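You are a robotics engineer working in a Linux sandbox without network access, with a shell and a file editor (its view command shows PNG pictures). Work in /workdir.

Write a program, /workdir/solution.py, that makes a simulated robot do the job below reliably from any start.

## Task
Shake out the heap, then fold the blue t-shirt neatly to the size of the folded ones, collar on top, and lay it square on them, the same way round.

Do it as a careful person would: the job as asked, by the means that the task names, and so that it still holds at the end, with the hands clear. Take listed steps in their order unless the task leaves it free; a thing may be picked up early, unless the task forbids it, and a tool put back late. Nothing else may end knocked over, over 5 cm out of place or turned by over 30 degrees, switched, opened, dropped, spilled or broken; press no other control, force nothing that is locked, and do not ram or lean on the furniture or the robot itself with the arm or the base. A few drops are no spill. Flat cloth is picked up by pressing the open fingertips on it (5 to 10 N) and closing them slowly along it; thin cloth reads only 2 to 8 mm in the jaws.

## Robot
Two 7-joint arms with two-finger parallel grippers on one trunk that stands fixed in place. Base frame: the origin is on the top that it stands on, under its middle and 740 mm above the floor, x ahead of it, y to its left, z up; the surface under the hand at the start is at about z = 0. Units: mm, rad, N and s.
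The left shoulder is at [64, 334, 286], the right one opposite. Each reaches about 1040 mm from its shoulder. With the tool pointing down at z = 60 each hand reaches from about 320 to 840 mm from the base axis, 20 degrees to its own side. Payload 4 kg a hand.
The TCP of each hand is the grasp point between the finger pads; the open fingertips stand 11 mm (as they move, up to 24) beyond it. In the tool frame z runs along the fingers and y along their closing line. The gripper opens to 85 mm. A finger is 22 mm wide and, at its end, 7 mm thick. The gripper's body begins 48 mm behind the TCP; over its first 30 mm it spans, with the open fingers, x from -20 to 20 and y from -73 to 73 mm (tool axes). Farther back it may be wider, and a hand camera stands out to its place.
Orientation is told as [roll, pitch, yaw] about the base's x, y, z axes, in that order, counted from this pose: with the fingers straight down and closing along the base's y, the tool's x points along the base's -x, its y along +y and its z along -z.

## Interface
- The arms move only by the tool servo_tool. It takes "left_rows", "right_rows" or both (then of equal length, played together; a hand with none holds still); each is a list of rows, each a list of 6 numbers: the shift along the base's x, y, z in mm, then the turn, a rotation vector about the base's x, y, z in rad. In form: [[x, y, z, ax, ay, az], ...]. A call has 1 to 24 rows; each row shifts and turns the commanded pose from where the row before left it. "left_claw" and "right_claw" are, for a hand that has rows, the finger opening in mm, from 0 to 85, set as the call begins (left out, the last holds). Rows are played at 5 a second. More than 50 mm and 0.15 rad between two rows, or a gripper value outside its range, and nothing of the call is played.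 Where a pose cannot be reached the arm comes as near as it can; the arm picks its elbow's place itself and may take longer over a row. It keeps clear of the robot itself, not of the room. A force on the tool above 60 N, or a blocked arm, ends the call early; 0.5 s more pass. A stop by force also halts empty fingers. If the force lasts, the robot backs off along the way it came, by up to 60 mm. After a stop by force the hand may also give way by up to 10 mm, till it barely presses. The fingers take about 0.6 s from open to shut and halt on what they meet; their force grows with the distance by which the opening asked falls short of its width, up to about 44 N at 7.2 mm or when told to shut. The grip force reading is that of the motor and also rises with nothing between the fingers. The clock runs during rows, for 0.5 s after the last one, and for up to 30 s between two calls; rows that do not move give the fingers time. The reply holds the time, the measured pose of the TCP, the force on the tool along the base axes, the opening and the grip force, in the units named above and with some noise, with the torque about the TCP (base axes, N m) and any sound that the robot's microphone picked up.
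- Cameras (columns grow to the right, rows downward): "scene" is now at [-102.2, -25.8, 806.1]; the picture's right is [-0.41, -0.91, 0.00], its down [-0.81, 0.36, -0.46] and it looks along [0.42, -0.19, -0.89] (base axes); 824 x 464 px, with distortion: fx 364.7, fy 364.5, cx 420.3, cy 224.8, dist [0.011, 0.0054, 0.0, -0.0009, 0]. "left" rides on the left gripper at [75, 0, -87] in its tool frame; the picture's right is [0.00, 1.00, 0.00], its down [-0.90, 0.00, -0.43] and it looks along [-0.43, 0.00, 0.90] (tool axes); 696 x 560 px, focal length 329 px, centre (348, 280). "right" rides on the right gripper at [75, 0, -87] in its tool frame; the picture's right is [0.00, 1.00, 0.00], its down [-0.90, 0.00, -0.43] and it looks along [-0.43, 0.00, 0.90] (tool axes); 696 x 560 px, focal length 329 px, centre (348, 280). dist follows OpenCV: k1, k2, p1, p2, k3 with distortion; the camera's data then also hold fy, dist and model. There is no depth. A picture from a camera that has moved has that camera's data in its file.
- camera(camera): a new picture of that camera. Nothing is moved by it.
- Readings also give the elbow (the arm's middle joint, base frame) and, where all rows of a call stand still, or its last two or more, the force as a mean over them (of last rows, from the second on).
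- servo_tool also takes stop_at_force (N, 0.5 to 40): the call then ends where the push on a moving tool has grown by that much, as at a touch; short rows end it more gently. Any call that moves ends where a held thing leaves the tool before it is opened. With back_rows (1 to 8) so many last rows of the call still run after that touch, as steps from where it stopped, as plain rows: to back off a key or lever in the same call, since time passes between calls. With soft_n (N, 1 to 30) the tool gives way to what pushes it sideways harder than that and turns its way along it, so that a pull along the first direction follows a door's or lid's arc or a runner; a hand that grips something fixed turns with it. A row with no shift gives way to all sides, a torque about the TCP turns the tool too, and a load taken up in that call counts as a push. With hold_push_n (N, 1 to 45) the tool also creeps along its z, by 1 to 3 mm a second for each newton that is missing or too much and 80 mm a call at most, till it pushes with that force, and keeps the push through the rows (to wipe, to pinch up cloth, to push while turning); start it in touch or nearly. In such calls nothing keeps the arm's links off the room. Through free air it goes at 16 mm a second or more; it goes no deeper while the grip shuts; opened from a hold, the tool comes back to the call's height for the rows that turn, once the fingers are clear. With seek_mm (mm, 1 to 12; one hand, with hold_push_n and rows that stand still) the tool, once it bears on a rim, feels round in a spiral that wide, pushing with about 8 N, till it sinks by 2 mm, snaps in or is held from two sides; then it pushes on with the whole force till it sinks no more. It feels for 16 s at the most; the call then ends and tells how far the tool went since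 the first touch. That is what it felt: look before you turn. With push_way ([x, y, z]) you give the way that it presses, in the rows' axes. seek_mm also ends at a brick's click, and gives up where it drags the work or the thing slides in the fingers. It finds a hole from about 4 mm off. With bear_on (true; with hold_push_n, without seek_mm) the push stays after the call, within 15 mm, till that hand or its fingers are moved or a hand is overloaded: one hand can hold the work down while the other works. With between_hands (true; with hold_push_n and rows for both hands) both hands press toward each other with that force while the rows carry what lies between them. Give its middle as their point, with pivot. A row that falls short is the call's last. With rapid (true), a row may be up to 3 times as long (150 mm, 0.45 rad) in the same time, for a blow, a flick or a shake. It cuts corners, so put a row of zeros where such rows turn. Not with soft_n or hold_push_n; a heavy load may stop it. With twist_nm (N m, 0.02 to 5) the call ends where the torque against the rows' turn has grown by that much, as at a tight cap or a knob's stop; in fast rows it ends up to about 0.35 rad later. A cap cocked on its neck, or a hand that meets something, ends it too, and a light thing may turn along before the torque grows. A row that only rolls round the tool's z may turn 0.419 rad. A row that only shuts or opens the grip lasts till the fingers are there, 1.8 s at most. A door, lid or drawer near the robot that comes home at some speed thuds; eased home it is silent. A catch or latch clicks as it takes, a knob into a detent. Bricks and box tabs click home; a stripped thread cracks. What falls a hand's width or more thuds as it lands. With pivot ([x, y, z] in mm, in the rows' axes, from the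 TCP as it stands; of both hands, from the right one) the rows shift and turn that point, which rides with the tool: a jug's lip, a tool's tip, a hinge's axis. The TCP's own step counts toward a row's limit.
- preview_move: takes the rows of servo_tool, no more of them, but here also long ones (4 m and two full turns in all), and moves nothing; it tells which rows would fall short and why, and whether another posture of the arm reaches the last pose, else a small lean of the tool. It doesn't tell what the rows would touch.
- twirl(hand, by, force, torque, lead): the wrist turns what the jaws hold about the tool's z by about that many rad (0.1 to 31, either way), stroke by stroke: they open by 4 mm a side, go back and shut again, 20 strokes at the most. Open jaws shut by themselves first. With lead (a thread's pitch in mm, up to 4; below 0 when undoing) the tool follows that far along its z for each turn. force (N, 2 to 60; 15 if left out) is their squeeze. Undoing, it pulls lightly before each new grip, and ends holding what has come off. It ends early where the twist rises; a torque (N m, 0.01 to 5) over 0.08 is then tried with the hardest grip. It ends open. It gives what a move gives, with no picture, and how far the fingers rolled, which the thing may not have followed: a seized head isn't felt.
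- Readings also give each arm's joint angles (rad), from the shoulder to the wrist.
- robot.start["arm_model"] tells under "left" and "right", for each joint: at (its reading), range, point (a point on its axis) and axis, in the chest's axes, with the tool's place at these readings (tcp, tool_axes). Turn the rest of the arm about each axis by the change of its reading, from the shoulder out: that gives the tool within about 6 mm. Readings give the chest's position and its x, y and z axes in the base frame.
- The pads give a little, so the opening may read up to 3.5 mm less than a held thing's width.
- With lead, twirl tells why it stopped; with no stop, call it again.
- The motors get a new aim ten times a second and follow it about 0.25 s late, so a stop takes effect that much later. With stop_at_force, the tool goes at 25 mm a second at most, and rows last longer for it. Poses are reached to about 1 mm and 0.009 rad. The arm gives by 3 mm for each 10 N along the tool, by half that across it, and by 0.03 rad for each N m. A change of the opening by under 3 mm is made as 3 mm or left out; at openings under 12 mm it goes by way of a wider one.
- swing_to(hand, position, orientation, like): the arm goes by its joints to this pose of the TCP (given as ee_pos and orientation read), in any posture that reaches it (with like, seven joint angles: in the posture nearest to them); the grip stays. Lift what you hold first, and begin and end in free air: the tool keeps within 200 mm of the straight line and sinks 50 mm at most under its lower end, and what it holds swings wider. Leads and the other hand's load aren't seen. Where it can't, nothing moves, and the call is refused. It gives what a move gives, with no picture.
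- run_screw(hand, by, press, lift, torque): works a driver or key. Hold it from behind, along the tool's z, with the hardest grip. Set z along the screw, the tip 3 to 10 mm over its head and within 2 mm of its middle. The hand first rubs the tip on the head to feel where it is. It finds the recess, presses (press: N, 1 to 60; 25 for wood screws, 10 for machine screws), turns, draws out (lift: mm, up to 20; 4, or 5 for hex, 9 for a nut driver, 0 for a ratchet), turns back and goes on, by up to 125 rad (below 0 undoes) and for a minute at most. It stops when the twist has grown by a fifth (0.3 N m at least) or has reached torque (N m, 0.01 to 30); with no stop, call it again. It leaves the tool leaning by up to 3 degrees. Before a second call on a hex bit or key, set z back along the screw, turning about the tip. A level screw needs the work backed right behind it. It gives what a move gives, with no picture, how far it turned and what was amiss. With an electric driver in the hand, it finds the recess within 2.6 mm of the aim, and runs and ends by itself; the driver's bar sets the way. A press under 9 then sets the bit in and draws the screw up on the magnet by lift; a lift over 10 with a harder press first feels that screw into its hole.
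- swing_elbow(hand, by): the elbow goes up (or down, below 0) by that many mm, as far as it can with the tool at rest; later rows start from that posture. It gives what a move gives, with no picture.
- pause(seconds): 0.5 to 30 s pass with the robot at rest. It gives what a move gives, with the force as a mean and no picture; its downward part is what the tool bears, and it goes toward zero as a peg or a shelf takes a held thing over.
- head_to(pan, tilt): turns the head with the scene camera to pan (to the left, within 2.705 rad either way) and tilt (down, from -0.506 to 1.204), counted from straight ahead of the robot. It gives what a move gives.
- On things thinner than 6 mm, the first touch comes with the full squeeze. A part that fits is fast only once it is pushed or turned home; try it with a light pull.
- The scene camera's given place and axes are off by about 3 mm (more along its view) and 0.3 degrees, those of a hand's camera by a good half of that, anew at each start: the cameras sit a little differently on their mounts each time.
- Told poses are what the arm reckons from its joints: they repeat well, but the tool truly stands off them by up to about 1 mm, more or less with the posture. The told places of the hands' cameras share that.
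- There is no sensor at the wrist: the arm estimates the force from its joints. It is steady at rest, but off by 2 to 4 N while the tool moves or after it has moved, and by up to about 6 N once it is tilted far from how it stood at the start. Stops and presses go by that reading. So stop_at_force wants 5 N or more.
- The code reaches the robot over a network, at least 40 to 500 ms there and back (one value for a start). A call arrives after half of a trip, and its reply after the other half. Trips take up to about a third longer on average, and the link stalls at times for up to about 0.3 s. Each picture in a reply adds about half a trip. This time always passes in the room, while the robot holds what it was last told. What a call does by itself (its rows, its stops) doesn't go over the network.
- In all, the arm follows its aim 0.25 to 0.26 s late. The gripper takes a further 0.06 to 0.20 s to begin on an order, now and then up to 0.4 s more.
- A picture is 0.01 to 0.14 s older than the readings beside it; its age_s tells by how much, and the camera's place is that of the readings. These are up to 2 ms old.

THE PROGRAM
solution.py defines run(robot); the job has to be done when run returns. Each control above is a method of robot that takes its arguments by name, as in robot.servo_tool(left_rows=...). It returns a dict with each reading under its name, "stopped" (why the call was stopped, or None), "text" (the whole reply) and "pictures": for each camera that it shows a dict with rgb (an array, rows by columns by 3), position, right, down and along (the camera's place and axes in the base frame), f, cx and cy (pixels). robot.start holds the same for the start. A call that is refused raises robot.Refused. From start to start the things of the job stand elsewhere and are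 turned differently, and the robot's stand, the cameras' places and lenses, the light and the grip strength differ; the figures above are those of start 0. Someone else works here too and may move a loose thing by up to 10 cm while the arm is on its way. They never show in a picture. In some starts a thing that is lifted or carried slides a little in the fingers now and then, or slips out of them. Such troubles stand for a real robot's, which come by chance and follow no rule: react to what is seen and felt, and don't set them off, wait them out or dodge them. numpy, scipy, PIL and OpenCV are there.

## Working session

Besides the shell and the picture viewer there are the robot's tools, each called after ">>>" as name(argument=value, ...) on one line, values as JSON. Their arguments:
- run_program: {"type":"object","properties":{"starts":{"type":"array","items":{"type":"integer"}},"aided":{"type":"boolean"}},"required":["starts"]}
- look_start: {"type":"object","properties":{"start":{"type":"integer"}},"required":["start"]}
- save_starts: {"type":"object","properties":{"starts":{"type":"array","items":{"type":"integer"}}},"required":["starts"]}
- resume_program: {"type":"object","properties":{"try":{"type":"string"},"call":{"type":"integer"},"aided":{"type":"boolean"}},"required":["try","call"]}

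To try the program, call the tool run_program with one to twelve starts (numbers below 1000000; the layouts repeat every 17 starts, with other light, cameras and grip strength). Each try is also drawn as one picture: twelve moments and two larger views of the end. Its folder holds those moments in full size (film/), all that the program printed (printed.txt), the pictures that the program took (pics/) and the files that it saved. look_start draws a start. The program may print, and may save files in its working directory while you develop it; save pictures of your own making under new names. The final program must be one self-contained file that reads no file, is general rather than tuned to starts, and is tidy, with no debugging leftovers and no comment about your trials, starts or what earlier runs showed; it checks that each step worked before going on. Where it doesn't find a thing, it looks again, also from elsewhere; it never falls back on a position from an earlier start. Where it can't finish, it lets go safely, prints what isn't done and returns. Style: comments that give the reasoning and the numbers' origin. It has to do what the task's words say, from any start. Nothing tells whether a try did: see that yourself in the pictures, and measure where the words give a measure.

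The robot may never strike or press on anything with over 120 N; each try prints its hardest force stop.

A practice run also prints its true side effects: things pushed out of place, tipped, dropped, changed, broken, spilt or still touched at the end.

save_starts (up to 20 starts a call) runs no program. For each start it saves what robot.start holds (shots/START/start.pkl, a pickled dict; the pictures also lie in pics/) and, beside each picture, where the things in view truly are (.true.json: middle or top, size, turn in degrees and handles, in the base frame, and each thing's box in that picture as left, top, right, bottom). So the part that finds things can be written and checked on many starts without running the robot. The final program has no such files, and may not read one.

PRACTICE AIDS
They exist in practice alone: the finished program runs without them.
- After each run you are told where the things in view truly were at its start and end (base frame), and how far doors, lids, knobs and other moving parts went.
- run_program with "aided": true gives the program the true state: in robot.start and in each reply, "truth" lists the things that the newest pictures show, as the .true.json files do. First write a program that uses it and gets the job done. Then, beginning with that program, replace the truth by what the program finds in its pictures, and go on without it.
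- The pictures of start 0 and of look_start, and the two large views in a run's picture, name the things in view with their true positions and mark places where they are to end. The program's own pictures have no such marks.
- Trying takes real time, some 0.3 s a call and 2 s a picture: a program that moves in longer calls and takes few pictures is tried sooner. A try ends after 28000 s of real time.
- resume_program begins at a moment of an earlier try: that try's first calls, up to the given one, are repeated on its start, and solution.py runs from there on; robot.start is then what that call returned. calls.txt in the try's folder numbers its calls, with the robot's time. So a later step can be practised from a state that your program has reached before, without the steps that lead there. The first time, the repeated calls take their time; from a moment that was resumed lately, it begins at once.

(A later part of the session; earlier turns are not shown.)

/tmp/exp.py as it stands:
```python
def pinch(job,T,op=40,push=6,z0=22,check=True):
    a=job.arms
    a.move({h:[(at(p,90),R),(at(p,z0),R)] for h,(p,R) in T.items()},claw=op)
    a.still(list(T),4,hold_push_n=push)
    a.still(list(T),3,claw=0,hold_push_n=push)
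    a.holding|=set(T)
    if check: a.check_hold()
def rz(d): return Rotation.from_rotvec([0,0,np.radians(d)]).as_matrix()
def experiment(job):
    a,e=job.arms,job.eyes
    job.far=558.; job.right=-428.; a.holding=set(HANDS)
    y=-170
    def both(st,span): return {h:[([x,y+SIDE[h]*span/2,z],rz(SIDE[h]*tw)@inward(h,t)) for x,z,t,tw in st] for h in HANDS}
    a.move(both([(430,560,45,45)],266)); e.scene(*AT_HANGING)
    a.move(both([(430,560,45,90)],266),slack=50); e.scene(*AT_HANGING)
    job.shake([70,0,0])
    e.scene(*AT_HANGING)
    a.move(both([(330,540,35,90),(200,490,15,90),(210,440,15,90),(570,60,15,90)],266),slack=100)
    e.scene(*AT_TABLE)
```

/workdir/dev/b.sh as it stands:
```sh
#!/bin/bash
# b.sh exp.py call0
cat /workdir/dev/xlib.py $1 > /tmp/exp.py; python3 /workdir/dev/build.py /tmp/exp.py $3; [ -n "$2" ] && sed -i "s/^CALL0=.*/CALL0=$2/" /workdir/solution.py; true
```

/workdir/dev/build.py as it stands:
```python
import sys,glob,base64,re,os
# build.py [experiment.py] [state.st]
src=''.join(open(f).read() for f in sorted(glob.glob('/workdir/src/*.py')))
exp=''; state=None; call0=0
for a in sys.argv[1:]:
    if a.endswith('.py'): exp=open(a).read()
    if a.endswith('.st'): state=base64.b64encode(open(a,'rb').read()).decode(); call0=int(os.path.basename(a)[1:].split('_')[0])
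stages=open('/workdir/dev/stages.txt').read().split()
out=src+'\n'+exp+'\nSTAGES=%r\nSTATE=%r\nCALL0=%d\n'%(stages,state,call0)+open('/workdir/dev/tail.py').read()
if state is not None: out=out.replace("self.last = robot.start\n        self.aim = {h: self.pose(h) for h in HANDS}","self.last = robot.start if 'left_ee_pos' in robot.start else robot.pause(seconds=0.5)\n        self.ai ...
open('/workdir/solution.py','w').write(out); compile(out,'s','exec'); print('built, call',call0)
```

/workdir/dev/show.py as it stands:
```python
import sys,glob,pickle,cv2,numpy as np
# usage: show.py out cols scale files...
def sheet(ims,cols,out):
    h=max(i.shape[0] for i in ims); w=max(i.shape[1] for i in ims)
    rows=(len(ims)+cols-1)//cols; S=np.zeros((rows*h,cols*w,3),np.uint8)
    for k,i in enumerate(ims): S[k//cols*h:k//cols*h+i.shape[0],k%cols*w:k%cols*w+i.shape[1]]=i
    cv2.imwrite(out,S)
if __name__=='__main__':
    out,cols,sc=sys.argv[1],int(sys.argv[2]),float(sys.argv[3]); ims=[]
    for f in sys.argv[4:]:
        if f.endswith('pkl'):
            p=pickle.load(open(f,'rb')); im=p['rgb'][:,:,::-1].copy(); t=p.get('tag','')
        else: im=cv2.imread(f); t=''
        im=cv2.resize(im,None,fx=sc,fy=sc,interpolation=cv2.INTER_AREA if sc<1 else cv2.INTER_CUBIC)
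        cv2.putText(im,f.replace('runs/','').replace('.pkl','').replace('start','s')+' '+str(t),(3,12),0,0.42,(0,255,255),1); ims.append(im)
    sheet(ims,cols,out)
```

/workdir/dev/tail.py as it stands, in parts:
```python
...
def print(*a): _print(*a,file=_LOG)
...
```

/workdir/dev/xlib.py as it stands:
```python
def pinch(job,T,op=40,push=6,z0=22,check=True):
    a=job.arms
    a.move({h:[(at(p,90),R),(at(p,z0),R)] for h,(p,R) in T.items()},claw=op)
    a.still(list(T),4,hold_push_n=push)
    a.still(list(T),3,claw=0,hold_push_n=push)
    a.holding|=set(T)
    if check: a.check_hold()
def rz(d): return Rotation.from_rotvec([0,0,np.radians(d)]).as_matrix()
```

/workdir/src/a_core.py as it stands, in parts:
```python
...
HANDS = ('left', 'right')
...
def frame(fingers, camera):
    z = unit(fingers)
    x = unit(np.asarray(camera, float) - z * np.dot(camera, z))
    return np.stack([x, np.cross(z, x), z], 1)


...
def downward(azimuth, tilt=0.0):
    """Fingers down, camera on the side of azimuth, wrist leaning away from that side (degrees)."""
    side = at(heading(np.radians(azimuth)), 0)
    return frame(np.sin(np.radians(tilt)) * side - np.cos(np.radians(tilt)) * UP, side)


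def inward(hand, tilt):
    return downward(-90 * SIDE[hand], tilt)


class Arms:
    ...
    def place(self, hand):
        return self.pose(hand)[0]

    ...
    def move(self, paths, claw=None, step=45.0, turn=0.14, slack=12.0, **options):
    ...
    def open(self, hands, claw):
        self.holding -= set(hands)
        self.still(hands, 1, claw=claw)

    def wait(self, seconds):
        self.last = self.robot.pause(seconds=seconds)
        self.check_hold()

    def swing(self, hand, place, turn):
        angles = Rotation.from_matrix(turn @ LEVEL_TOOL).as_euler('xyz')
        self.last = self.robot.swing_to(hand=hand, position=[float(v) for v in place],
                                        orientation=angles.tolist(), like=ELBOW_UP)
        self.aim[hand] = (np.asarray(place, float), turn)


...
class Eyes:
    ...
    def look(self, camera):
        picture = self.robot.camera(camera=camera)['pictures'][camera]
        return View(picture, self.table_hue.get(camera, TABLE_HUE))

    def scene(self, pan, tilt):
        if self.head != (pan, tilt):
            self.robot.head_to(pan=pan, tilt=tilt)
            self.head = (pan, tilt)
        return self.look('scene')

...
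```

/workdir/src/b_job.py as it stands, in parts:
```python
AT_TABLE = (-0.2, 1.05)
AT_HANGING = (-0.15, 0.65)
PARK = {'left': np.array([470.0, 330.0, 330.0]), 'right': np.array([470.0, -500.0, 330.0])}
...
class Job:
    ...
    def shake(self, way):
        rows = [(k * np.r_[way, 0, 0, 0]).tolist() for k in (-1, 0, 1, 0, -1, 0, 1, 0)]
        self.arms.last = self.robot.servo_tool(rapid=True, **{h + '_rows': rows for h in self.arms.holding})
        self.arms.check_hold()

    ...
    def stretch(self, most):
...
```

>>> resume_program(try="runs/013_start0", call=60, aided=true)

```text
start 0: the program ran to its end; ended at 150 s after 10 calls; force stops 0; side effects: shop tee is still touched; picture: runs/014_start0/film.png
truly, at the start (base frame, mm): blue t-shirt middle [231.0, -206.0, 36.0], its own corners (two of the hem, then the upper outer ends) [[226.0, -132.0, 1.0], [256.0, -178.0, 2.0], [241.0, -306.0, 1.0], [162.0, -161.0, 5.0]], the middle of its top edge [223.0, -239.0, 52.0], 17% lying open; white bead middle [245.0, -540.0, 23.0], turned 90.0 degrees; red bead middle [245.0, -600.0, 23.0], turned 90.0 degrees; lure propeller middle [183.0, -570.0, 26.0], turned 90.0 degrees; lure parts board middle [150.0, -570.0, 14.0], turned 90.0 degrees; striped lure body middle [57.0, -540.0, 36.0], turned 90.0 degrees
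truly, at the end (base frame, mm): blue t-shirt middle [431.0, -171.0, 12.0], its own corners (two of the hem, then the upper outer ends) [[197.0, -302.0, 2.0], [209.0, -53.0, 2.0], [469.0, -79.0, 16.0], [450.0, -315.0, 38.0]], the middle of its top edge [565.0, -170.0, 53.0], 70% lying open; folded blue t-shirt middle [368.0, 295.0, 10.0], turned 98.0 degrees; folded blue t-shirt middle [379.0, 307.0, 31.0], turned 100.0 degrees; white bead middle [245.0, -540.0, 23.0], turned 90.0 degrees; red bead middle [245.0, -600.0, 23.0], turned 90.0 degrees
calls 70 t 149.4 real 233
```

```bash
cd /workdir; cut -c1-200 runs/014_start0/log.txt; python3 dev/show.py pics/a.png 2 1.0 runs/014_start0/p*.pkl
```

```text
#61 servo_tool t 135.4 real 121 {} 6 
      l [430.4, -37.3, 559.4] F [2.6, -0.6, 0.3] op 3.9 7.7 [0.7, -0.0, -0.1, 1.3, -0.0, 1.0, 0.0]
      r [430.3, -303.7, 560.4] F [-1.2, -0.8, 0.6] op 3.5 10.4 [-1.7, -0.2, -0.8, 1.4, -1.0, 1.8, 1.4]
#62 head_to t 136.9 real 128 {'pan': -0.15, 'tilt': 0.65} 0 
#63 camera t None real 130 {'camera': 'scene'} 0 
      truth [[448.0, -307.0, 129.0], [498.0, -42.0, 125.0], [386.0, -26.0, 416.0], [406.0, -367.0, 428.0]] [416.0, -170.0, 541.0] 0.13 577.0
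#64 servo_tool t 139.5 real 141 {} 6 
      l [429.1, -39.6, 559.9] F [2.1, -4.0, 0.1] op 4.3 11.5 [1.1, 0.2, -0.1, 1.1, 0.8, 1.5, -1.1]
      r [430.2, -300.7, 559.5] F [-0.5, 5.1, 0.6] op 3.9 11.2 [-1.8, -0.7, -0.5, 1.6, -1.1, 1.8, 0.9]
#65 camera t None real 143 {'camera': 'scene'} 0 
      truth [[489.0, -298.0, 134.0], [500.0, -70.0, 127.0], [401.0, -64.0, 413.0], [383.0, -335.0, 421.0]] [430.0, -168.0, 547.0] 0.14 578.0
#66 servo_tool t 142.3 real 165 {'rapid': True} 8 
      l [428.7, -40.1, 559.0] F [3.2, -5.5, -1.8] op 4.3 10.2 [1.1, 0.2, -0.1, 1.1, 0.8, 1.5, -1.1]
      r [430.6, -300.7, 559.7] F [-1.5, 5.6, 1.3] op 3.9 11.6 [-1.8, -0.7, -0.5, 1.6, -1.1, 1.8, 0.9]
#67 camera t None real 169 {'camera': 'scene'} 0 
      truth [[519.0, -297.0, 134.0], [528.0, -43.0, 132.0], [411.0, -65.0, 412.0], [386.0, -296.0, 416.0]] [429.0, -169.0, 548.0] 0.18 578.0
#68 servo_tool t 147.8 real 213 {} 21 
      l [569.0, -41.7, 60.9] F [2.1, -4.3, 0.6] op 4.3 10.0 [0.7, 0.9, -0.1, 1.4, 0.3, 0.7, -0.9]
      r [569.5, -301.3, 58.6] F [0.0, 4.8, -0.5] op 3.9 11.4 [-2.5, -1.0, -2.0, 1.9, -1.3, 0.9, 1.1]
#69 head_to t 149.4 real 229 {'pan': -0.2, 'tilt': 1.05} 0 
#70 camera t None real 233 {'camera': 'scene'} 0 
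      truth [[197.0, -302.0, 2.0], [209.0, -53.0, 2.0], [469.0, -79.0, 16.0], [450.0, -315.0, 38.0]] [565.0, -170.0, 53.0] 0.7 79.0
```

View /workdir/pics/a.png

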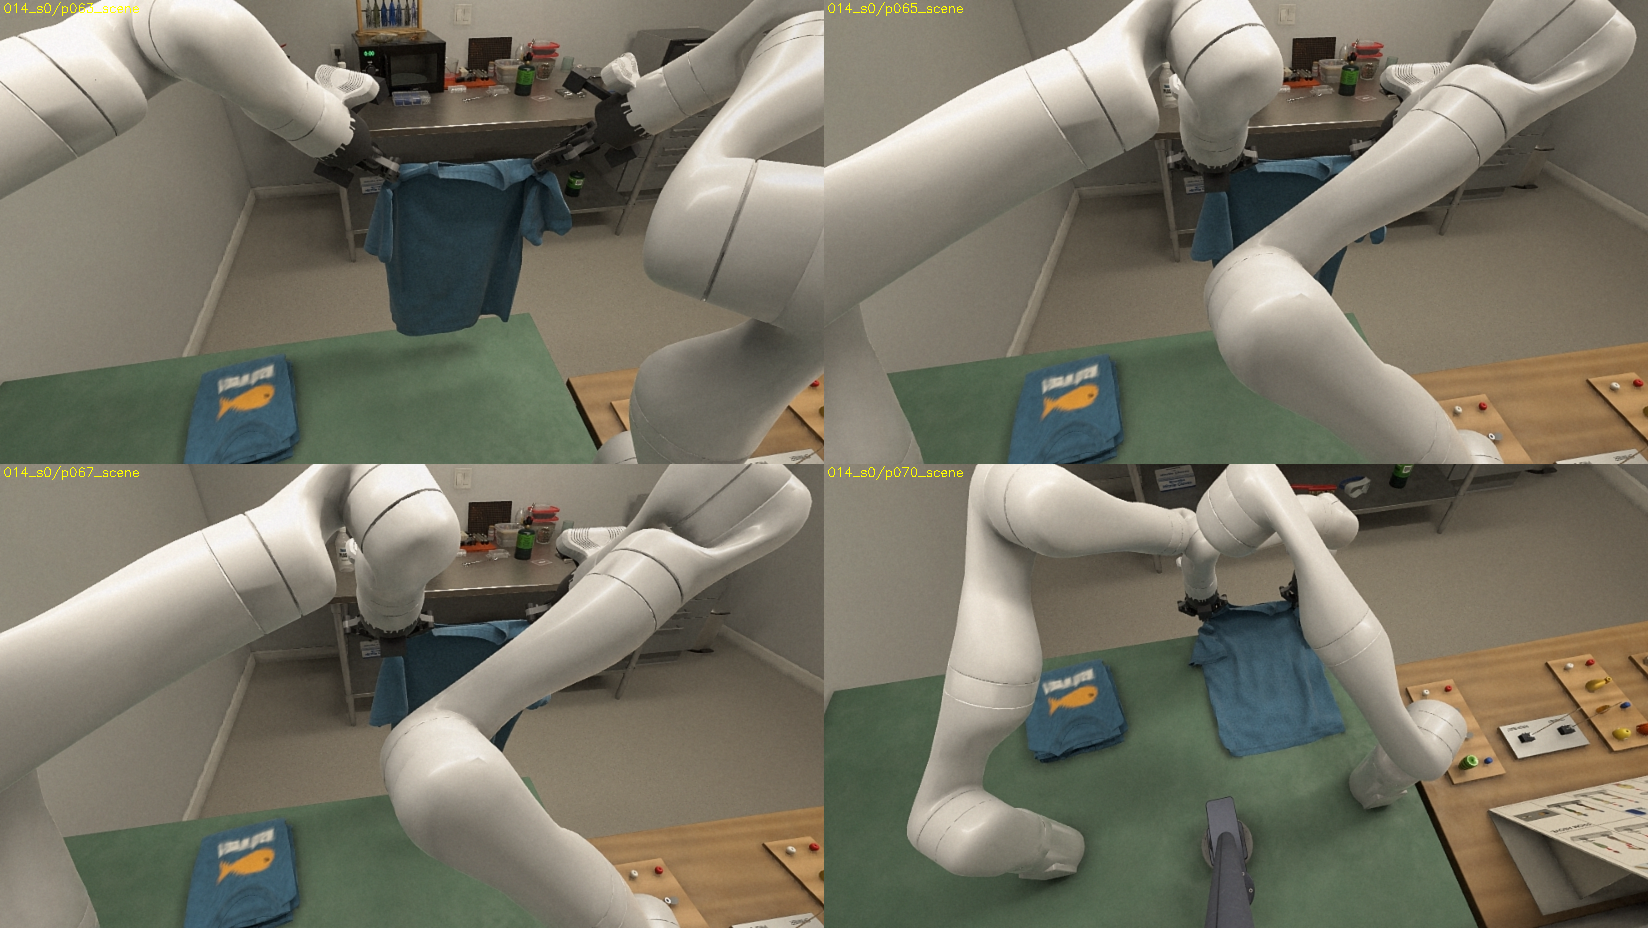

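```bash
cd /workdir; cat > dev/x3.py <<'E'
def experiment(job):
    a,e=job.arms,job.eyes
    job.far=558.; job.right=-428.
    a.move({h:[(a.place(h)+[-15,0,-25],None)] for h in HANDS},slack=50)
    a.open(HANDS,50)
    a.move({h:[(a.place(h)+[0,0,150],None)] for h in HANDS},slack=50)
    a.swing('right',[330,-330,200],downward(0,15)); a.swing('left',[330,-20,200],downward(0,15))
    e.look('left'); e.look('right')
    pinch(job,{'left':([250,-32],downward(0,0))},op=25,push=2.5,z0=30,check=False)
    pinch(job,{'right':([240,-322],downward(0,0))},op=25,push=6,z0=24,check=False)
    a.holding=set()
    a.move({h:[(a.place(h)+[0,0,90],None)] for h in HANDS},slack=50)
    e.look('left'); e.look('right'); e.scene(*AT_TABLE)
E
dev/b.sh dev/x3.py 69
```

```text
built, call 0
```

>>> resume_program(try="runs/014_start0", call=69, aided=true)

```text
start 0: the program ran to its end; ended at 158 s after 5 calls; force stops 0; side effects: none; picture: runs/015_start0/film.png
truly, at the start (base frame, mm): blue t-shirt middle [231.0, -206.0, 36.0], its own corners (two of the hem, then the upper outer ends) [[226.0, -132.0, 1.0], [256.0, -178.0, 2.0], [241.0, -306.0, 1.0], [162.0, -161.0, 5.0]], the middle of its top edge [223.0, -239.0, 52.0], 17% lying open; white bead middle [245.0, -540.0, 23.0], turned 90.0 degrees; red bead middle [245.0, -600.0, 23.0], turned 90.0 degrees; lure propeller middle [183.0, -570.0, 26.0], turned 90.0 degrees; lure parts board middle [150.0, -570.0, 14.0], turned 90.0 degrees; striped lure body middle [57.0, -540.0, 36.0], turned 90.0 degrees
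truly, at the end (base frame, mm): blue t-shirt middle [432.0, -168.0, -1.0], its own corners (two of the hem, then the upper outer ends) [[198.0, -302.0, 2.0], [209.0, -53.0, 2.0], [470.0, -69.0, 17.0], [542.0, -397.0, 5.0]], the middle of its top edge [565.0, -157.0, -89.0], 72% lying open; white bead middle [245.0, -540.0, 23.0], turned 90.0 degrees; lure propeller middle [183.0, -570.0, 26.0], turned 90.0 degrees; red bead middle [245.0, -600.0, 23.0], turned 90.0 degrees; lure parts board middle [150.0, -570.0, 14.0], turned 90.0 degrees; lure propeller middle [120.0, -570.0, 26.0], turned 90.0 degrees; striped lure body middle [57.0, -540.0, 36.0], turned 90.0 degrees; folded blue t-shirt middle [379.0, 307.0, 31.0], turned 100.0 degrees; folded blue t-shirt middle [368.0, 295.0, 10.0], turned 98.0 degrees; wire stop middle [57.0, -600.0, 23.0], turned 90.0 degrees
position=[float(v) for v in place],
                ~~~~~~~~~~~~~~~~~~~^^^^^^^^^^^^^^^^^^^^^^^^^^^^^^^^^^^^^^^^^^^^^^^
                                    orientation=angles.tolist(), like=ELBOW_UP)
                                    ^^^^^^^^^^^^^^^^^^^^^^^^^^^^^^^^^^^^^^^^^^^
  File "solution.py", line 440, in call
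    try: rep=f(**kw)
             ~^^^^^^
           ~~~~~~~~~~~~^^
Refused: it found no way there; nothing moved

calls 74 t 157.2 real 118
```

```bash
cd /workdir; cut -c1-200 runs/015_start0/log.txt; python3 dev/show.py pics/a.png 3 0.8 runs/015_start0/p*.pkl
```

```text
#70 servo_tool t 150.4 real 98 {} 1 
      l [555.2, -41.5, 36.3] F [2.2, -4.4, 2.1] op 4.3 9.6 [0.7, 0.9, -0.1, 1.4, 0.4, 0.6, -1.0]
      r [555.6, -301.9, 35.2] F [0.4, 2.9, 3.7] op 3.9 11.6 [-2.5, -1.0, -2.1, 1.9, -1.4, 0.8, 1.2]
#71 servo_tool t 152.4 real 107 {'left_claw': 50, 'right_claw': 50} 1 
      l [554.7, -41.1, 36.2] F [2.24, -0.78, 0.09] op 49.5 0.1 [0.7, 0.9, -0.0, 1.4, 0.4, 0.6, -1.0]
      r [554.6, -301.9, 34.9] F [1.14, -0.4, 2.62] op 50.3 0.0 [-2.5, -1.0, -2.1, 2.0, -1.4, 0.8, 1.2]
#72 servo_tool t 154.1 real 112 {} 4 
      l [555.8, -37.2, 184.9] F [0.9, 1.3, 0.6] op 49.9 0.0 [0.7, 0.7, -0.1, 1.3, 0.3, 1.0, -0.9]
      r [555.4, -304.4, 185.7] F [0.1, -0.3, -0.4] op 50.3 0.1 [-2.3, -0.8, -1.8, 1.8, -1.0, 1.1, 0.8]
#73 swing_to t 157.2 real 117 {'hand': 'right', 'position': [330.0, -330.0, 200.0], 'orientation': [0.0, 0.26, 3.14], 'like': [-0.5, 0.5, -0.5, 1.5, -0.3, 1.3, 1.6]} 0 
      r [329.8, -330.2, 200.0] F [2.1, -2.2, 1.3] op 50.3 0.0 [-1.5, -0.4, -1.1, 2.4, -0.6, 0.8, 0.8]
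#74 swing_to REFUSED it found no way there; nothing moved
Traceback (most recent call last):
  File "solution.py", line 481, in run
    experiment(job,*st.get('args',()))
    ~~~~~~~~~~^^^^^^^^^^^^^^^^^^^^^^^^
  File "solution.py", line 417, in experiment
    a.swing('right',[330,-330,200],downward(0,15)); a.swing('left',[330,-20,200],downward(0,15))
                                                    ~~~~~~~^^^^^^^^^^^^^^^^^^^^^^^^^^^^^^^^^^^^^
  File "solution.py", line 129, in swing
    self.last = self.robot.swing_to(hand=hand, position=[float(v) for v in place],
                ~~~~~~~~~~~~~~~~~~~^^^^^^^^^^^^^^^^^^^^^^^^^^^^^^^^^^^^^^^^^^^^^^^
  File "solution.py", line 440, in call
    try: rep=f(**kw)
             ~^^^^^^
Refused: it found no way there; nothing moved
Traceback (most recent call last):
  File "/workdir/dev/show.py", line 12, in <module>
    p=pickle.load(open(f,'rb')); im=p['rgb'][:,:,::-1].copy(); t=p.get('tag','')
                  ~~~~^^^^^^^^
FileNotFoundError: [Errno 2] No such file or directory: 'runs/015_start0/p*.pkl'
```

View /workdir/pics/a.png

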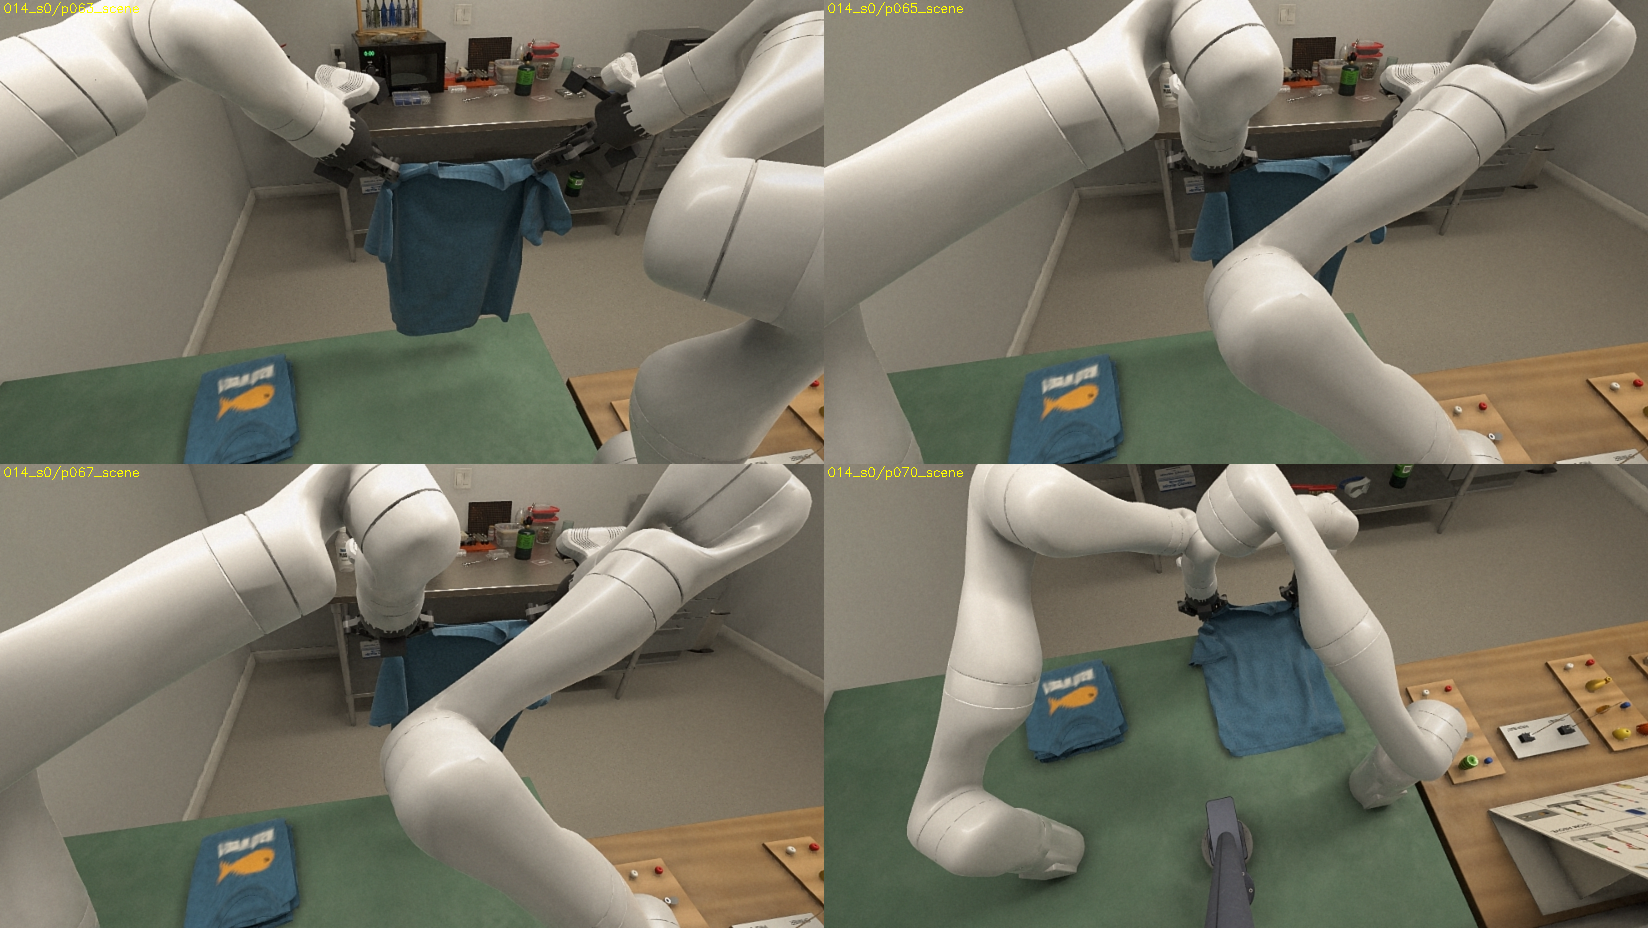

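```bash
cd /workdir; cat > dev/x3.py <<'E'
def experiment(job):
    a,e=job.arms,job.eyes
    job.far=558.; job.right=-428.
    a.swing('right',PARK['right'],inward('right',20)); a.swing('left',PARK['left'],inward('left',20))
    a.move({'right':[([260,-330,200],downward(0,-20))],'left':[([260,-20,200],downward(0,0))]},slack=100)
    e.look('left'); e.look('right')
    pinch(job,{'left':([250,-32],downward(0,0))},op=25,push=2.5,z0=30,check=False)
    a.holding=set()
    pinch(job,{'right':([260,-320],downward(0,-20))},op=25,push=6,z0=24,check=False)
    a.holding=set()
    a.move({h:[(a.place(h)+[0,0,90],None)] for h in HANDS},slack=50)
    e.look('left'); e.look('right'); e.scene(*AT_TABLE)
E
dev/b.sh dev/x3.py 72
```

```text
built, call 0
```

>>> resume_program(try="runs/015_start0", call=72, aided=true)

```text
start 0: the program ran to its end; ended at 188 s after 16 calls; force stops 0; side effects: shop tee is still touched; picture: runs/016_start0/film.png
truly, at the start (base frame, mm): blue t-shirt middle [231.0, -206.0, 36.0], its own corners (two of the hem, then the upper outer ends) [[226.0, -132.0, 1.0], [256.0, -178.0, 2.0], [241.0, -306.0, 1.0], [162.0, -161.0, 5.0]], the middle of its top edge [223.0, -239.0, 52.0], 17% lying open; white bead middle [245.0, -540.0, 23.0], turned 90.0 degrees; red bead middle [245.0, -600.0, 23.0], turned 90.0 degrees; lure propeller middle [183.0, -570.0, 26.0], turned 90.0 degrees; lure parts board middle [150.0, -570.0, 14.0], turned 90.0 degrees; striped lure body middle [57.0, -540.0, 36.0], turned 90.0 degrees
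truly, at the end (base frame, mm): blue t-shirt middle [423.0, -168.0, 16.0], its own corners (two of the hem, then the upper outer ends) [[204.0, -331.0, 70.0], [202.0, -22.0, 59.0], [456.0, -63.0, 18.0], [546.0, -406.0, 1.0]], the middle of its top edge [565.0, -153.0, -72.0], 70% lying open; white bead middle [245.0, -540.0, 23.0], turned 90.0 degrees; lure propeller middle [183.0, -570.0, 26.0], turned 90.0 degrees; lure parts board middle [150.0, -570.0, 14.0], turned 90.0 degrees; red bead middle [245.0, -600.0, 23.0], turned 90.0 degrees; lure propeller middle [120.0, -570.0, 26.0], turned 90.0 degrees; striped lure body middle [57.0, -540.0, 36.0], turned 90.0 degrees; wire stop middle [57.0, -600.0, 23.0], turned 90.0 degrees; folded blue t-shirt middle [368.0, 295.0, 10.0], turned 98.0 degrees; folded blue t-shirt middle [379.0, 307.0, 31.0], turned 100.0 degrees
calls 88 t 187.0 real 116
```

```bash
cd /workdir; cut -c1-200 runs/016_start0/log.txt; python3 dev/show.py pics/a.png 3 0.8 runs/016_start0/p*.pkl
```

```text
#73 swing_to t 159.2 real 49 {'hand': 'right', 'position': [470.0, -500.0, 330.0], 'orientation': [0.0, 0.35, -1.57], 'like': [-0.5, 0.5, -0.5, 1.5, -0.3, 1.3, 1.6]} 0 
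      r [470.4, -499.6, 329.9] F [0.5, 0.2, 1.9] op 50.3 0.0 [-0.8, 0.5, -0.4, 1.3, -0.1, 1.6, 2.0]
#74 swing_to t 167.7 real 57 {'hand': 'left', 'position': [470.0, 330.0, 330.0], 'orientation': [0.0, 0.35, 1.57], 'like': [-0.5, 0.5, -0.5, 1.5, -0.3, 1.3, 1.6]} 0 
      l [470.5, 329.9, 329.6] F [1.5, 1.4, 0.0] op 49.9 0.0 [-0.6, 0.3, -0.5, 1.5, -0.2, 1.4, 1.7]
#75 servo_tool t 171.5 real 60 {} 13 
      l [258.9, -19.6, 199.7] F [1.7, 1.0, -0.1] op 49.9 0.0 [1.1, 0.3, 0.1, 1.8, -0.0, 1.0, -1.0]
      r [258.7, -329.6, 199.7] F [-0.2, 0.8, 0.5] op 50.3 0.0 [-0.3, 0.2, -0.3, 2.1, 0.1, 1.2, -0.1]
#76 camera t None real 61 {'camera': 'left'} 0 
      truth [[198.0, -302.0, 2.0], [209.0, -53.0, 2.0], [470.0, -69.0, 17.0], [542.0, -397.0, 5.0]] [565.0, -157.0, -89.0] 0.72 26.0
#77 camera t None real 63 {'camera': 'right'} 0 
      truth [[198.0, -302.0, 2.0], [209.0, -53.0, 2.0], [470.0, -69.0, 17.0], [542.0, -397.0, 5.0]] [565.0, -157.0, -89.0] 0.72 26.0
#78 servo_tool t 174.1 real 65 {'left_claw': 25} 5 
      l [249.4, -31.4, 29.8] F [1.8, 1.0, 1.7] op 25.0 0.1 [1.1, 0.7, 0.1, 2.0, -0.1, 0.5, -1.0]
#79 servo_tool t 175.7 real 70 {'hold_push_n': 2.5} 4 
      l [249.6, -31.7, 28.6] F [1.73, 1.14, 0.88] op 25.0 0.1 [1.1, 0.7, 0.1, 2.0, -0.1, 0.5, -1.0]
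#80 servo_tool t 178.1 real 78 {'hold_push_n': 2.5, 'left_claw': 0} 3 
      l [249.5, -31.8, 27.5] F [1.95, 1.29, 2.56] op 2.3 43.2 [1.1, 0.7, 0.1, 2.0, -0.1, 0.5, -1.0]
#81 servo_tool t 179.9 real 85 {'right_claw': 25} 5 
      r [260.4, -319.8, 27.1] F [2.1, -0.5, 16.2] op 25.4 1.6 [-0.1, 0.6, -0.2, 2.3, 0.2, 0.6, -0.3]
#82 servo_tool t 181.5 real 91 {'hold_push_n': 6} 4 
      r [260.4, -320.3, 27.7] F [0.66, -1.69, 7.2] op 25.0 0.2 [-0.1, 0.6, -0.2, 2.3, 0.2, 0.6, -0.3]
#83 servo_tool t 183.3 real 98 {'hold_push_n': 6, 'right_claw': 0} 3 
      r [260.2, -319.5, 27.9] F [0.54, 0.19, 5.77] op 2.0 43.6 [-0.1, 0.6, -0.2, 2.3, 0.2, 0.6, -0.3]
#84 servo_tool t 184.8 real 104 {} 3 
      l [249.0, -31.6, 114.4] F [1.6, 0.5, 1.4] op 2.3 43.9 [1.2, 0.5, 0.1, 1.9, -0.1, 0.7, -1.0]
      r [259.7, -319.5, 120.2] F [-0.6, 0.8, -0.3] op 1.6 43.6 [-0.2, 0.4, -0.3, 2.2, 0.1, 0.9, -0.2]
#85 camera t None real 106 {'camera': 'left'} 0 
      truth [[204.0, -331.0, 70.0], [202.0, -22.0, 59.0], [456.0, -63.0, 18.0], [546.0, -406.0, 1.0]] [566.0, -153.0, -72.0] 0.7 106.0
#86 camera t None real 109 {'camera': 'right'} 0 
      truth [[204.0, -331.0, 70.0], [202.0, -22.0, 59.0], [456.0, -63.0, 18.0], [546.0, -406.0, 1.0]] [564.0, -153.0, -72.0] 0.7 105.0
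#87 head_to t 187.0 real 114 {'pan': -0.2, 'tilt': 1.05} 0 
#88 camera t None real 116 {'camera': 'scene'} 0 
      truth [[204.0, -331.0, 70.0], [202.0, -22.0, 59.0], [456.0, -63.0, 18.0], [546.0, -406.0, 1.0]] [564.0, -153.0, -72.0] 0.7 105.0
```

View /workdir/pics/a.png

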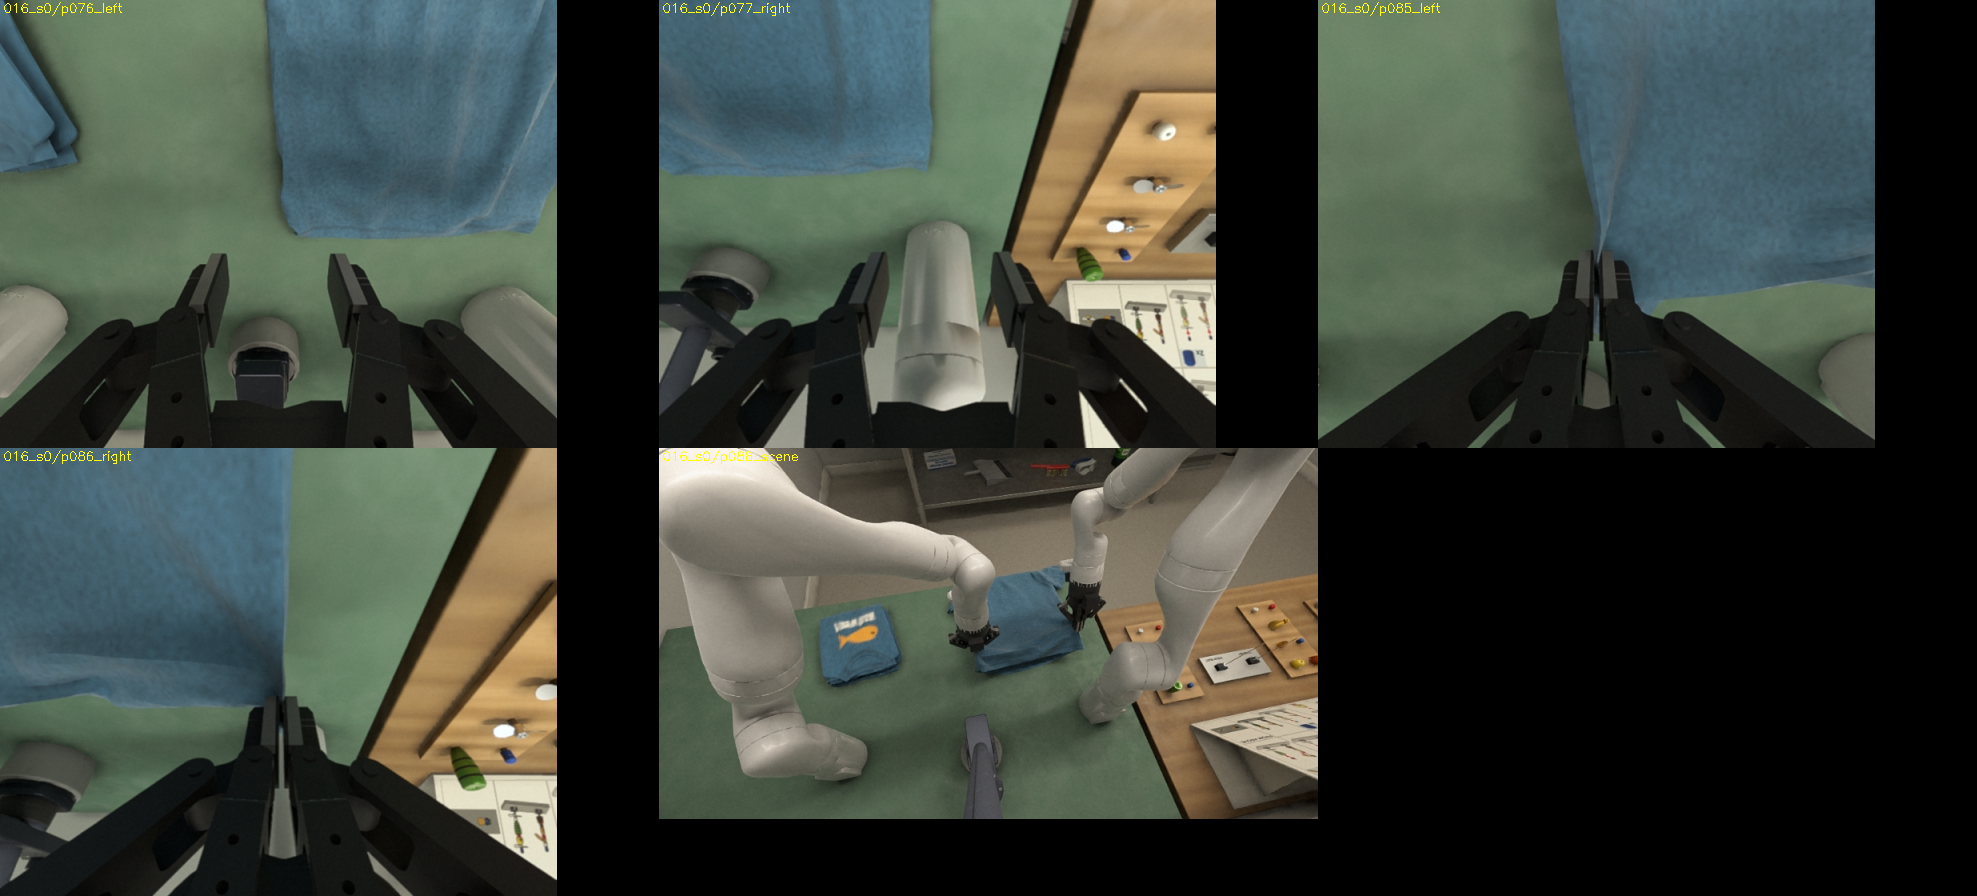

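```bash
cd /workdir; grep -A1 "camera\|claw" runs/012_start5/log.txt | grep -v "^--" | cut -c1-190 | sed -n 8,60p; python3 dev/show.py pics/a.png 4 0.58 runs/012_start5/p0{15,17,20,28,30,33,47}*.pkl runs/012_start5/film/0[6-9]* runs/012_start3/p0{2,3}[0-9]*.pkl
```

```text
      truth [[176.0, -198.0, 2.0], [256.0, -176.0, 5.0], [256.0, -300.0, 1.0], [193.0, -130.0, 2.0]] [340.0, -256.0, 5.0] 0.17 126.0
#8 servo_tool t 23.2 real 30 {'left_claw': 50} 11 
      l [226.5, -91.0, 271.6] F [2.6, -0.6, -1.6] op 50.3 0.0 [0.5, 0.1, -0.7, 2.0, -0.1, 0.5, 0.3]
#9 servo_tool t 24.8 real 33 {'left_claw': 50} 5 
      l [246.2, -192.8, 101.1] F [1.8, -1.5, -2.1] op 50.3 0.0 [1.0, 0.6, -0.2, 2.0, 0.3, 0.0, -0.0]
#10 servo_tool t 30.4 real 77 {'left_claw': 0} 1 
      l [246.8, -192.1, 100.5] F [3.05, -0.86, -1.06] op 4.4 13.0 [1.0, 0.6, -0.2, 2.0, 0.3, 0.0, -0.0]
#15 camera t None real 142 {'camera': 'scene'} 0 
      truth [[429.0, -206.0, 591.0], [412.0, -149.0, 603.0], [483.0, -98.0, 519.0], [375.0, -168.0, 544.0]] [427.0, -72.0, 556.0] 0.12 820.0
#16 servo_tool t 41.8 real 153 {'right_claw': 85} 8 
      r [510.6, -288.0, 509.8] F [3.6, 1.6, -6.5] op 85.1 0.0 [-0.9, 0.6, -0.7, 1.3, -1.0, 1.8, 1.8]
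#17 camera t None real 154 {'camera': 'right'} 0 
      truth [[430.0, -206.0, 592.0], [412.0, -149.0, 603.0], [482.0, -98.0, 518.0], [374.0, -169.0, 545.0]] [426.0, -73.0, 556.0] 0.12 820.0
#18 camera t None real 156 {'camera': 'scene'} 0 
      truth [[431.0, -206.0, 592.0], [412.0, -149.0, 603.0], [482.0, -98.0, 518.0], [375.0, -169.0, 545.0]] [426.0, -73.0, 556.0] 0.12 820.0
#20 camera t None real 165 {'camera': 'right'} 0 
      truth [[430.0, -206.0, 592.0], [411.0, -150.0, 603.0], [482.0, -99.0, 518.0], [375.0, -170.0, 544.0]] [426.0, -73.0, 556.0] 0.12 820.0
#22 servo_tool t 50.3 real 193 {'right_claw': 0} 1 
      r [464.4, -76.5, 529.8] F [6.65, 1.9, -6.54] op 2.2 31.1 [-0.7, 0.4, -0.8, 1.6, -1.2, 1.4, 1.9]
#24 servo_tool t 54.1 real 224 {'left_claw': 85} 1 
      l [400.6, 101.5, 619.9] F [2.46, -1.16, -2.81] op 84.7 0.1 [0.1, 0.1, 0.2, 1.3, -1.1, 1.8, 1.5]
#28 camera t None real 259 {'camera': 'scene'} 0 
      truth [[397.0, -25.0, 317.0], [458.0, -56.0, 483.0], [398.0, -103.0, 783.0], [370.0, -105.0, 501.0]] [393.0, -98.0, 774.0] 0.08 836.0
#29 servo_tool t 62.1 real 273 {'left_claw': 85} 4 
      l [510.2, 88.0, 309.8] F [4.7, -1.0, -2.5] op 84.7 0.1 [-0.1, 0.7, 0.1, 1.8, -1.4, 1.6, 2.5]
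#30 camera t None real 275 {'camera': 'left'} 0 
      truth [[395.0, -24.0, 317.0], [459.0, -56.0, 483.0], [398.0, -103.0, 783.0], [370.0, -107.0, 501.0]] [393.0, -98.0, 774.0] 0.08 835.0
#31 camera t None real 277 {'camera': 'scene'} 0 
      truth [[395.0, -24.0, 317.0], [459.0, -56.0, 483.0], [398.0, -103.0, 783.0], [370.0, -107.0, 501.0]] [393.0, -97.0, 774.0] 0.08 835.0
#33 camera t None real 289 {'camera': 'left'} 0 
      truth [[394.0, -24.0, 317.0], [458.0, -55.0, 483.0], [398.0, -103.0, 783.0], [370.0, -106.0, 501.0]] [393.0, -97.0, 773.0] 0.08 835.0
#35 servo_tool t 68.8 real 312 {'left_claw': 0} 1 
      l [404.1, -37.8, 337.6] F [4.11, -2.05, -0.37] op 3.0 18.7 [0.1, 0.5, -0.0, 2.1, -1.6, 1.3, 2.6]
#47 camera t None real 397 {'camera': 'scene'} 0 
      truth [[420.0, 112.0, 502.0], [440.0, -102.0, 318.0], [420.0, -404.0, 506.0], [396.0, -171.0, 296.0]] [410.0, -365.0, 503.0] 0.2 559.0
#49 servo_tool t 91.7 real 434 {'left_claw': 60, 'right_claw': 60} 1 
      l [547.8, 97.0, 44.2] F [2.41, -1.33, -2.66] op 59.9 0.1 [0.1, 0.9, 0.0, 1.7, -1.2, 0.9, 2.5]
#53 camera t None real 449 {'camera': 'scene'} 0 
      truth [[557.0, 122.0, 1.0], [375.0, -95.0, 2.0], [578.0, -425.0, -23.0], [320.0, -167.0, 3.0]] [510.0, -369.0, 2.0] 0.42 33.0
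```

View /workdir/pics/a.png

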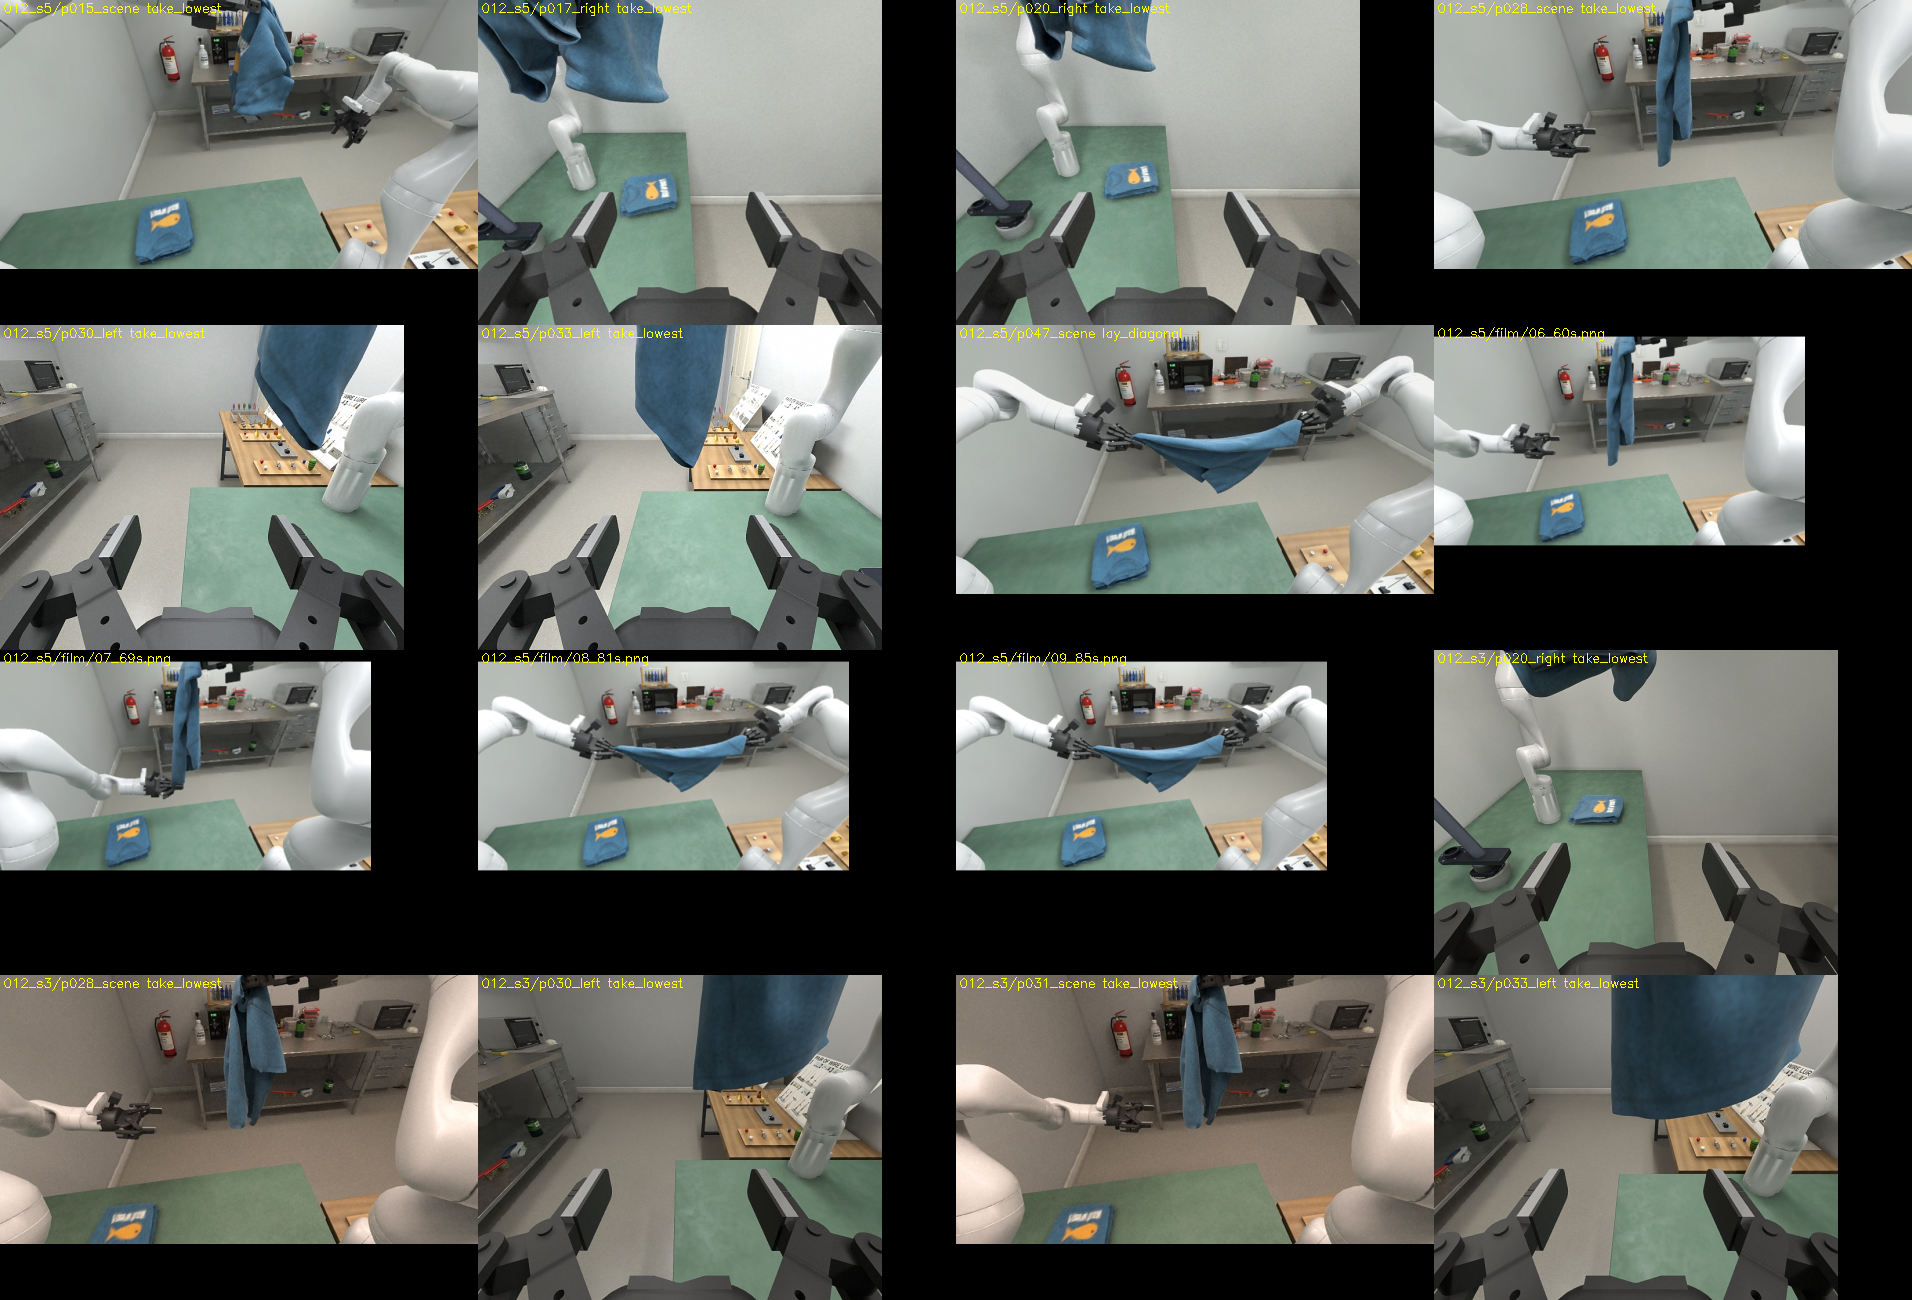

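```bash
cd /workdir; cat > dev/x4.py <<'E'
def lean(lx,ly,cam): return frame([-lx,-ly,-1],cam)
def experiment(job):
    a,e=job.arms,job.eyes
    job.far=558.; job.right=-428.; a.holding=set(HANDS)
    a.open(['right'],60)
    a.move({'right':[([543,-440,130],None),([330,-100,200],downward(30,15))]})
    pinch(job,{'right':([306,17],downward(20,10))},op=34)
    a.move({'left':[([560,130,150],downward(-120,30)),([480,130,350],inward('left',40)),([420,50,520],inward('left',50))],
            'right':[([306,0,130],None),([340,-150,380],inward('right',40)),([420,-280,560],inward('right',50))]})
    e.scene(*AT_HANGING)
    print('span',job.stretch(390))
    job.shake([0,0,60]); a.wait(1)
    e.scene(*AT_HANGING)
E
dev/b.sh dev/x4.py 51
```

```text
built, call 0
```

>>> resume_program(try="runs/012_start0", call=51, aided=true)

```text
start 0: the program ran to its end; ended at 147 s after 17 calls; force stops 0; side effects: shop tee is still touched; picture: runs/017_start0/film.png
truly, at the start (base frame, mm): blue t-shirt middle [231.0, -206.0, 36.0], its own corners (two of the hem, then the upper outer ends) [[226.0, -132.0, 1.0], [256.0, -178.0, 2.0], [241.0, -306.0, 1.0], [162.0, -161.0, 5.0]], the middle of its top edge [223.0, -239.0, 52.0], 17% lying open; white bead middle [245.0, -540.0, 23.0], turned 90.0 degrees; red bead middle [245.0, -600.0, 23.0], turned 90.0 degrees; lure propeller middle [183.0, -570.0, 26.0], turned 90.0 degrees; lure parts board middle [150.0, -570.0, 14.0], turned 90.0 degrees; striped lure body middle [57.0, -540.0, 36.0], turned 90.0 degrees
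truly, at the end (base frame, mm): blue t-shirt middle [427.0, -126.0, 361.0], its own corners (two of the hem, then the upper outer ends) [[458.0, 121.0, 256.0], [419.0, 74.0, 511.0], [405.0, -320.0, 522.0], [441.0, -184.0, 76.0]], the middle of its top edge [429.0, -268.0, 290.0], 13% lying open
calls 68 t 146.3 real 533
```

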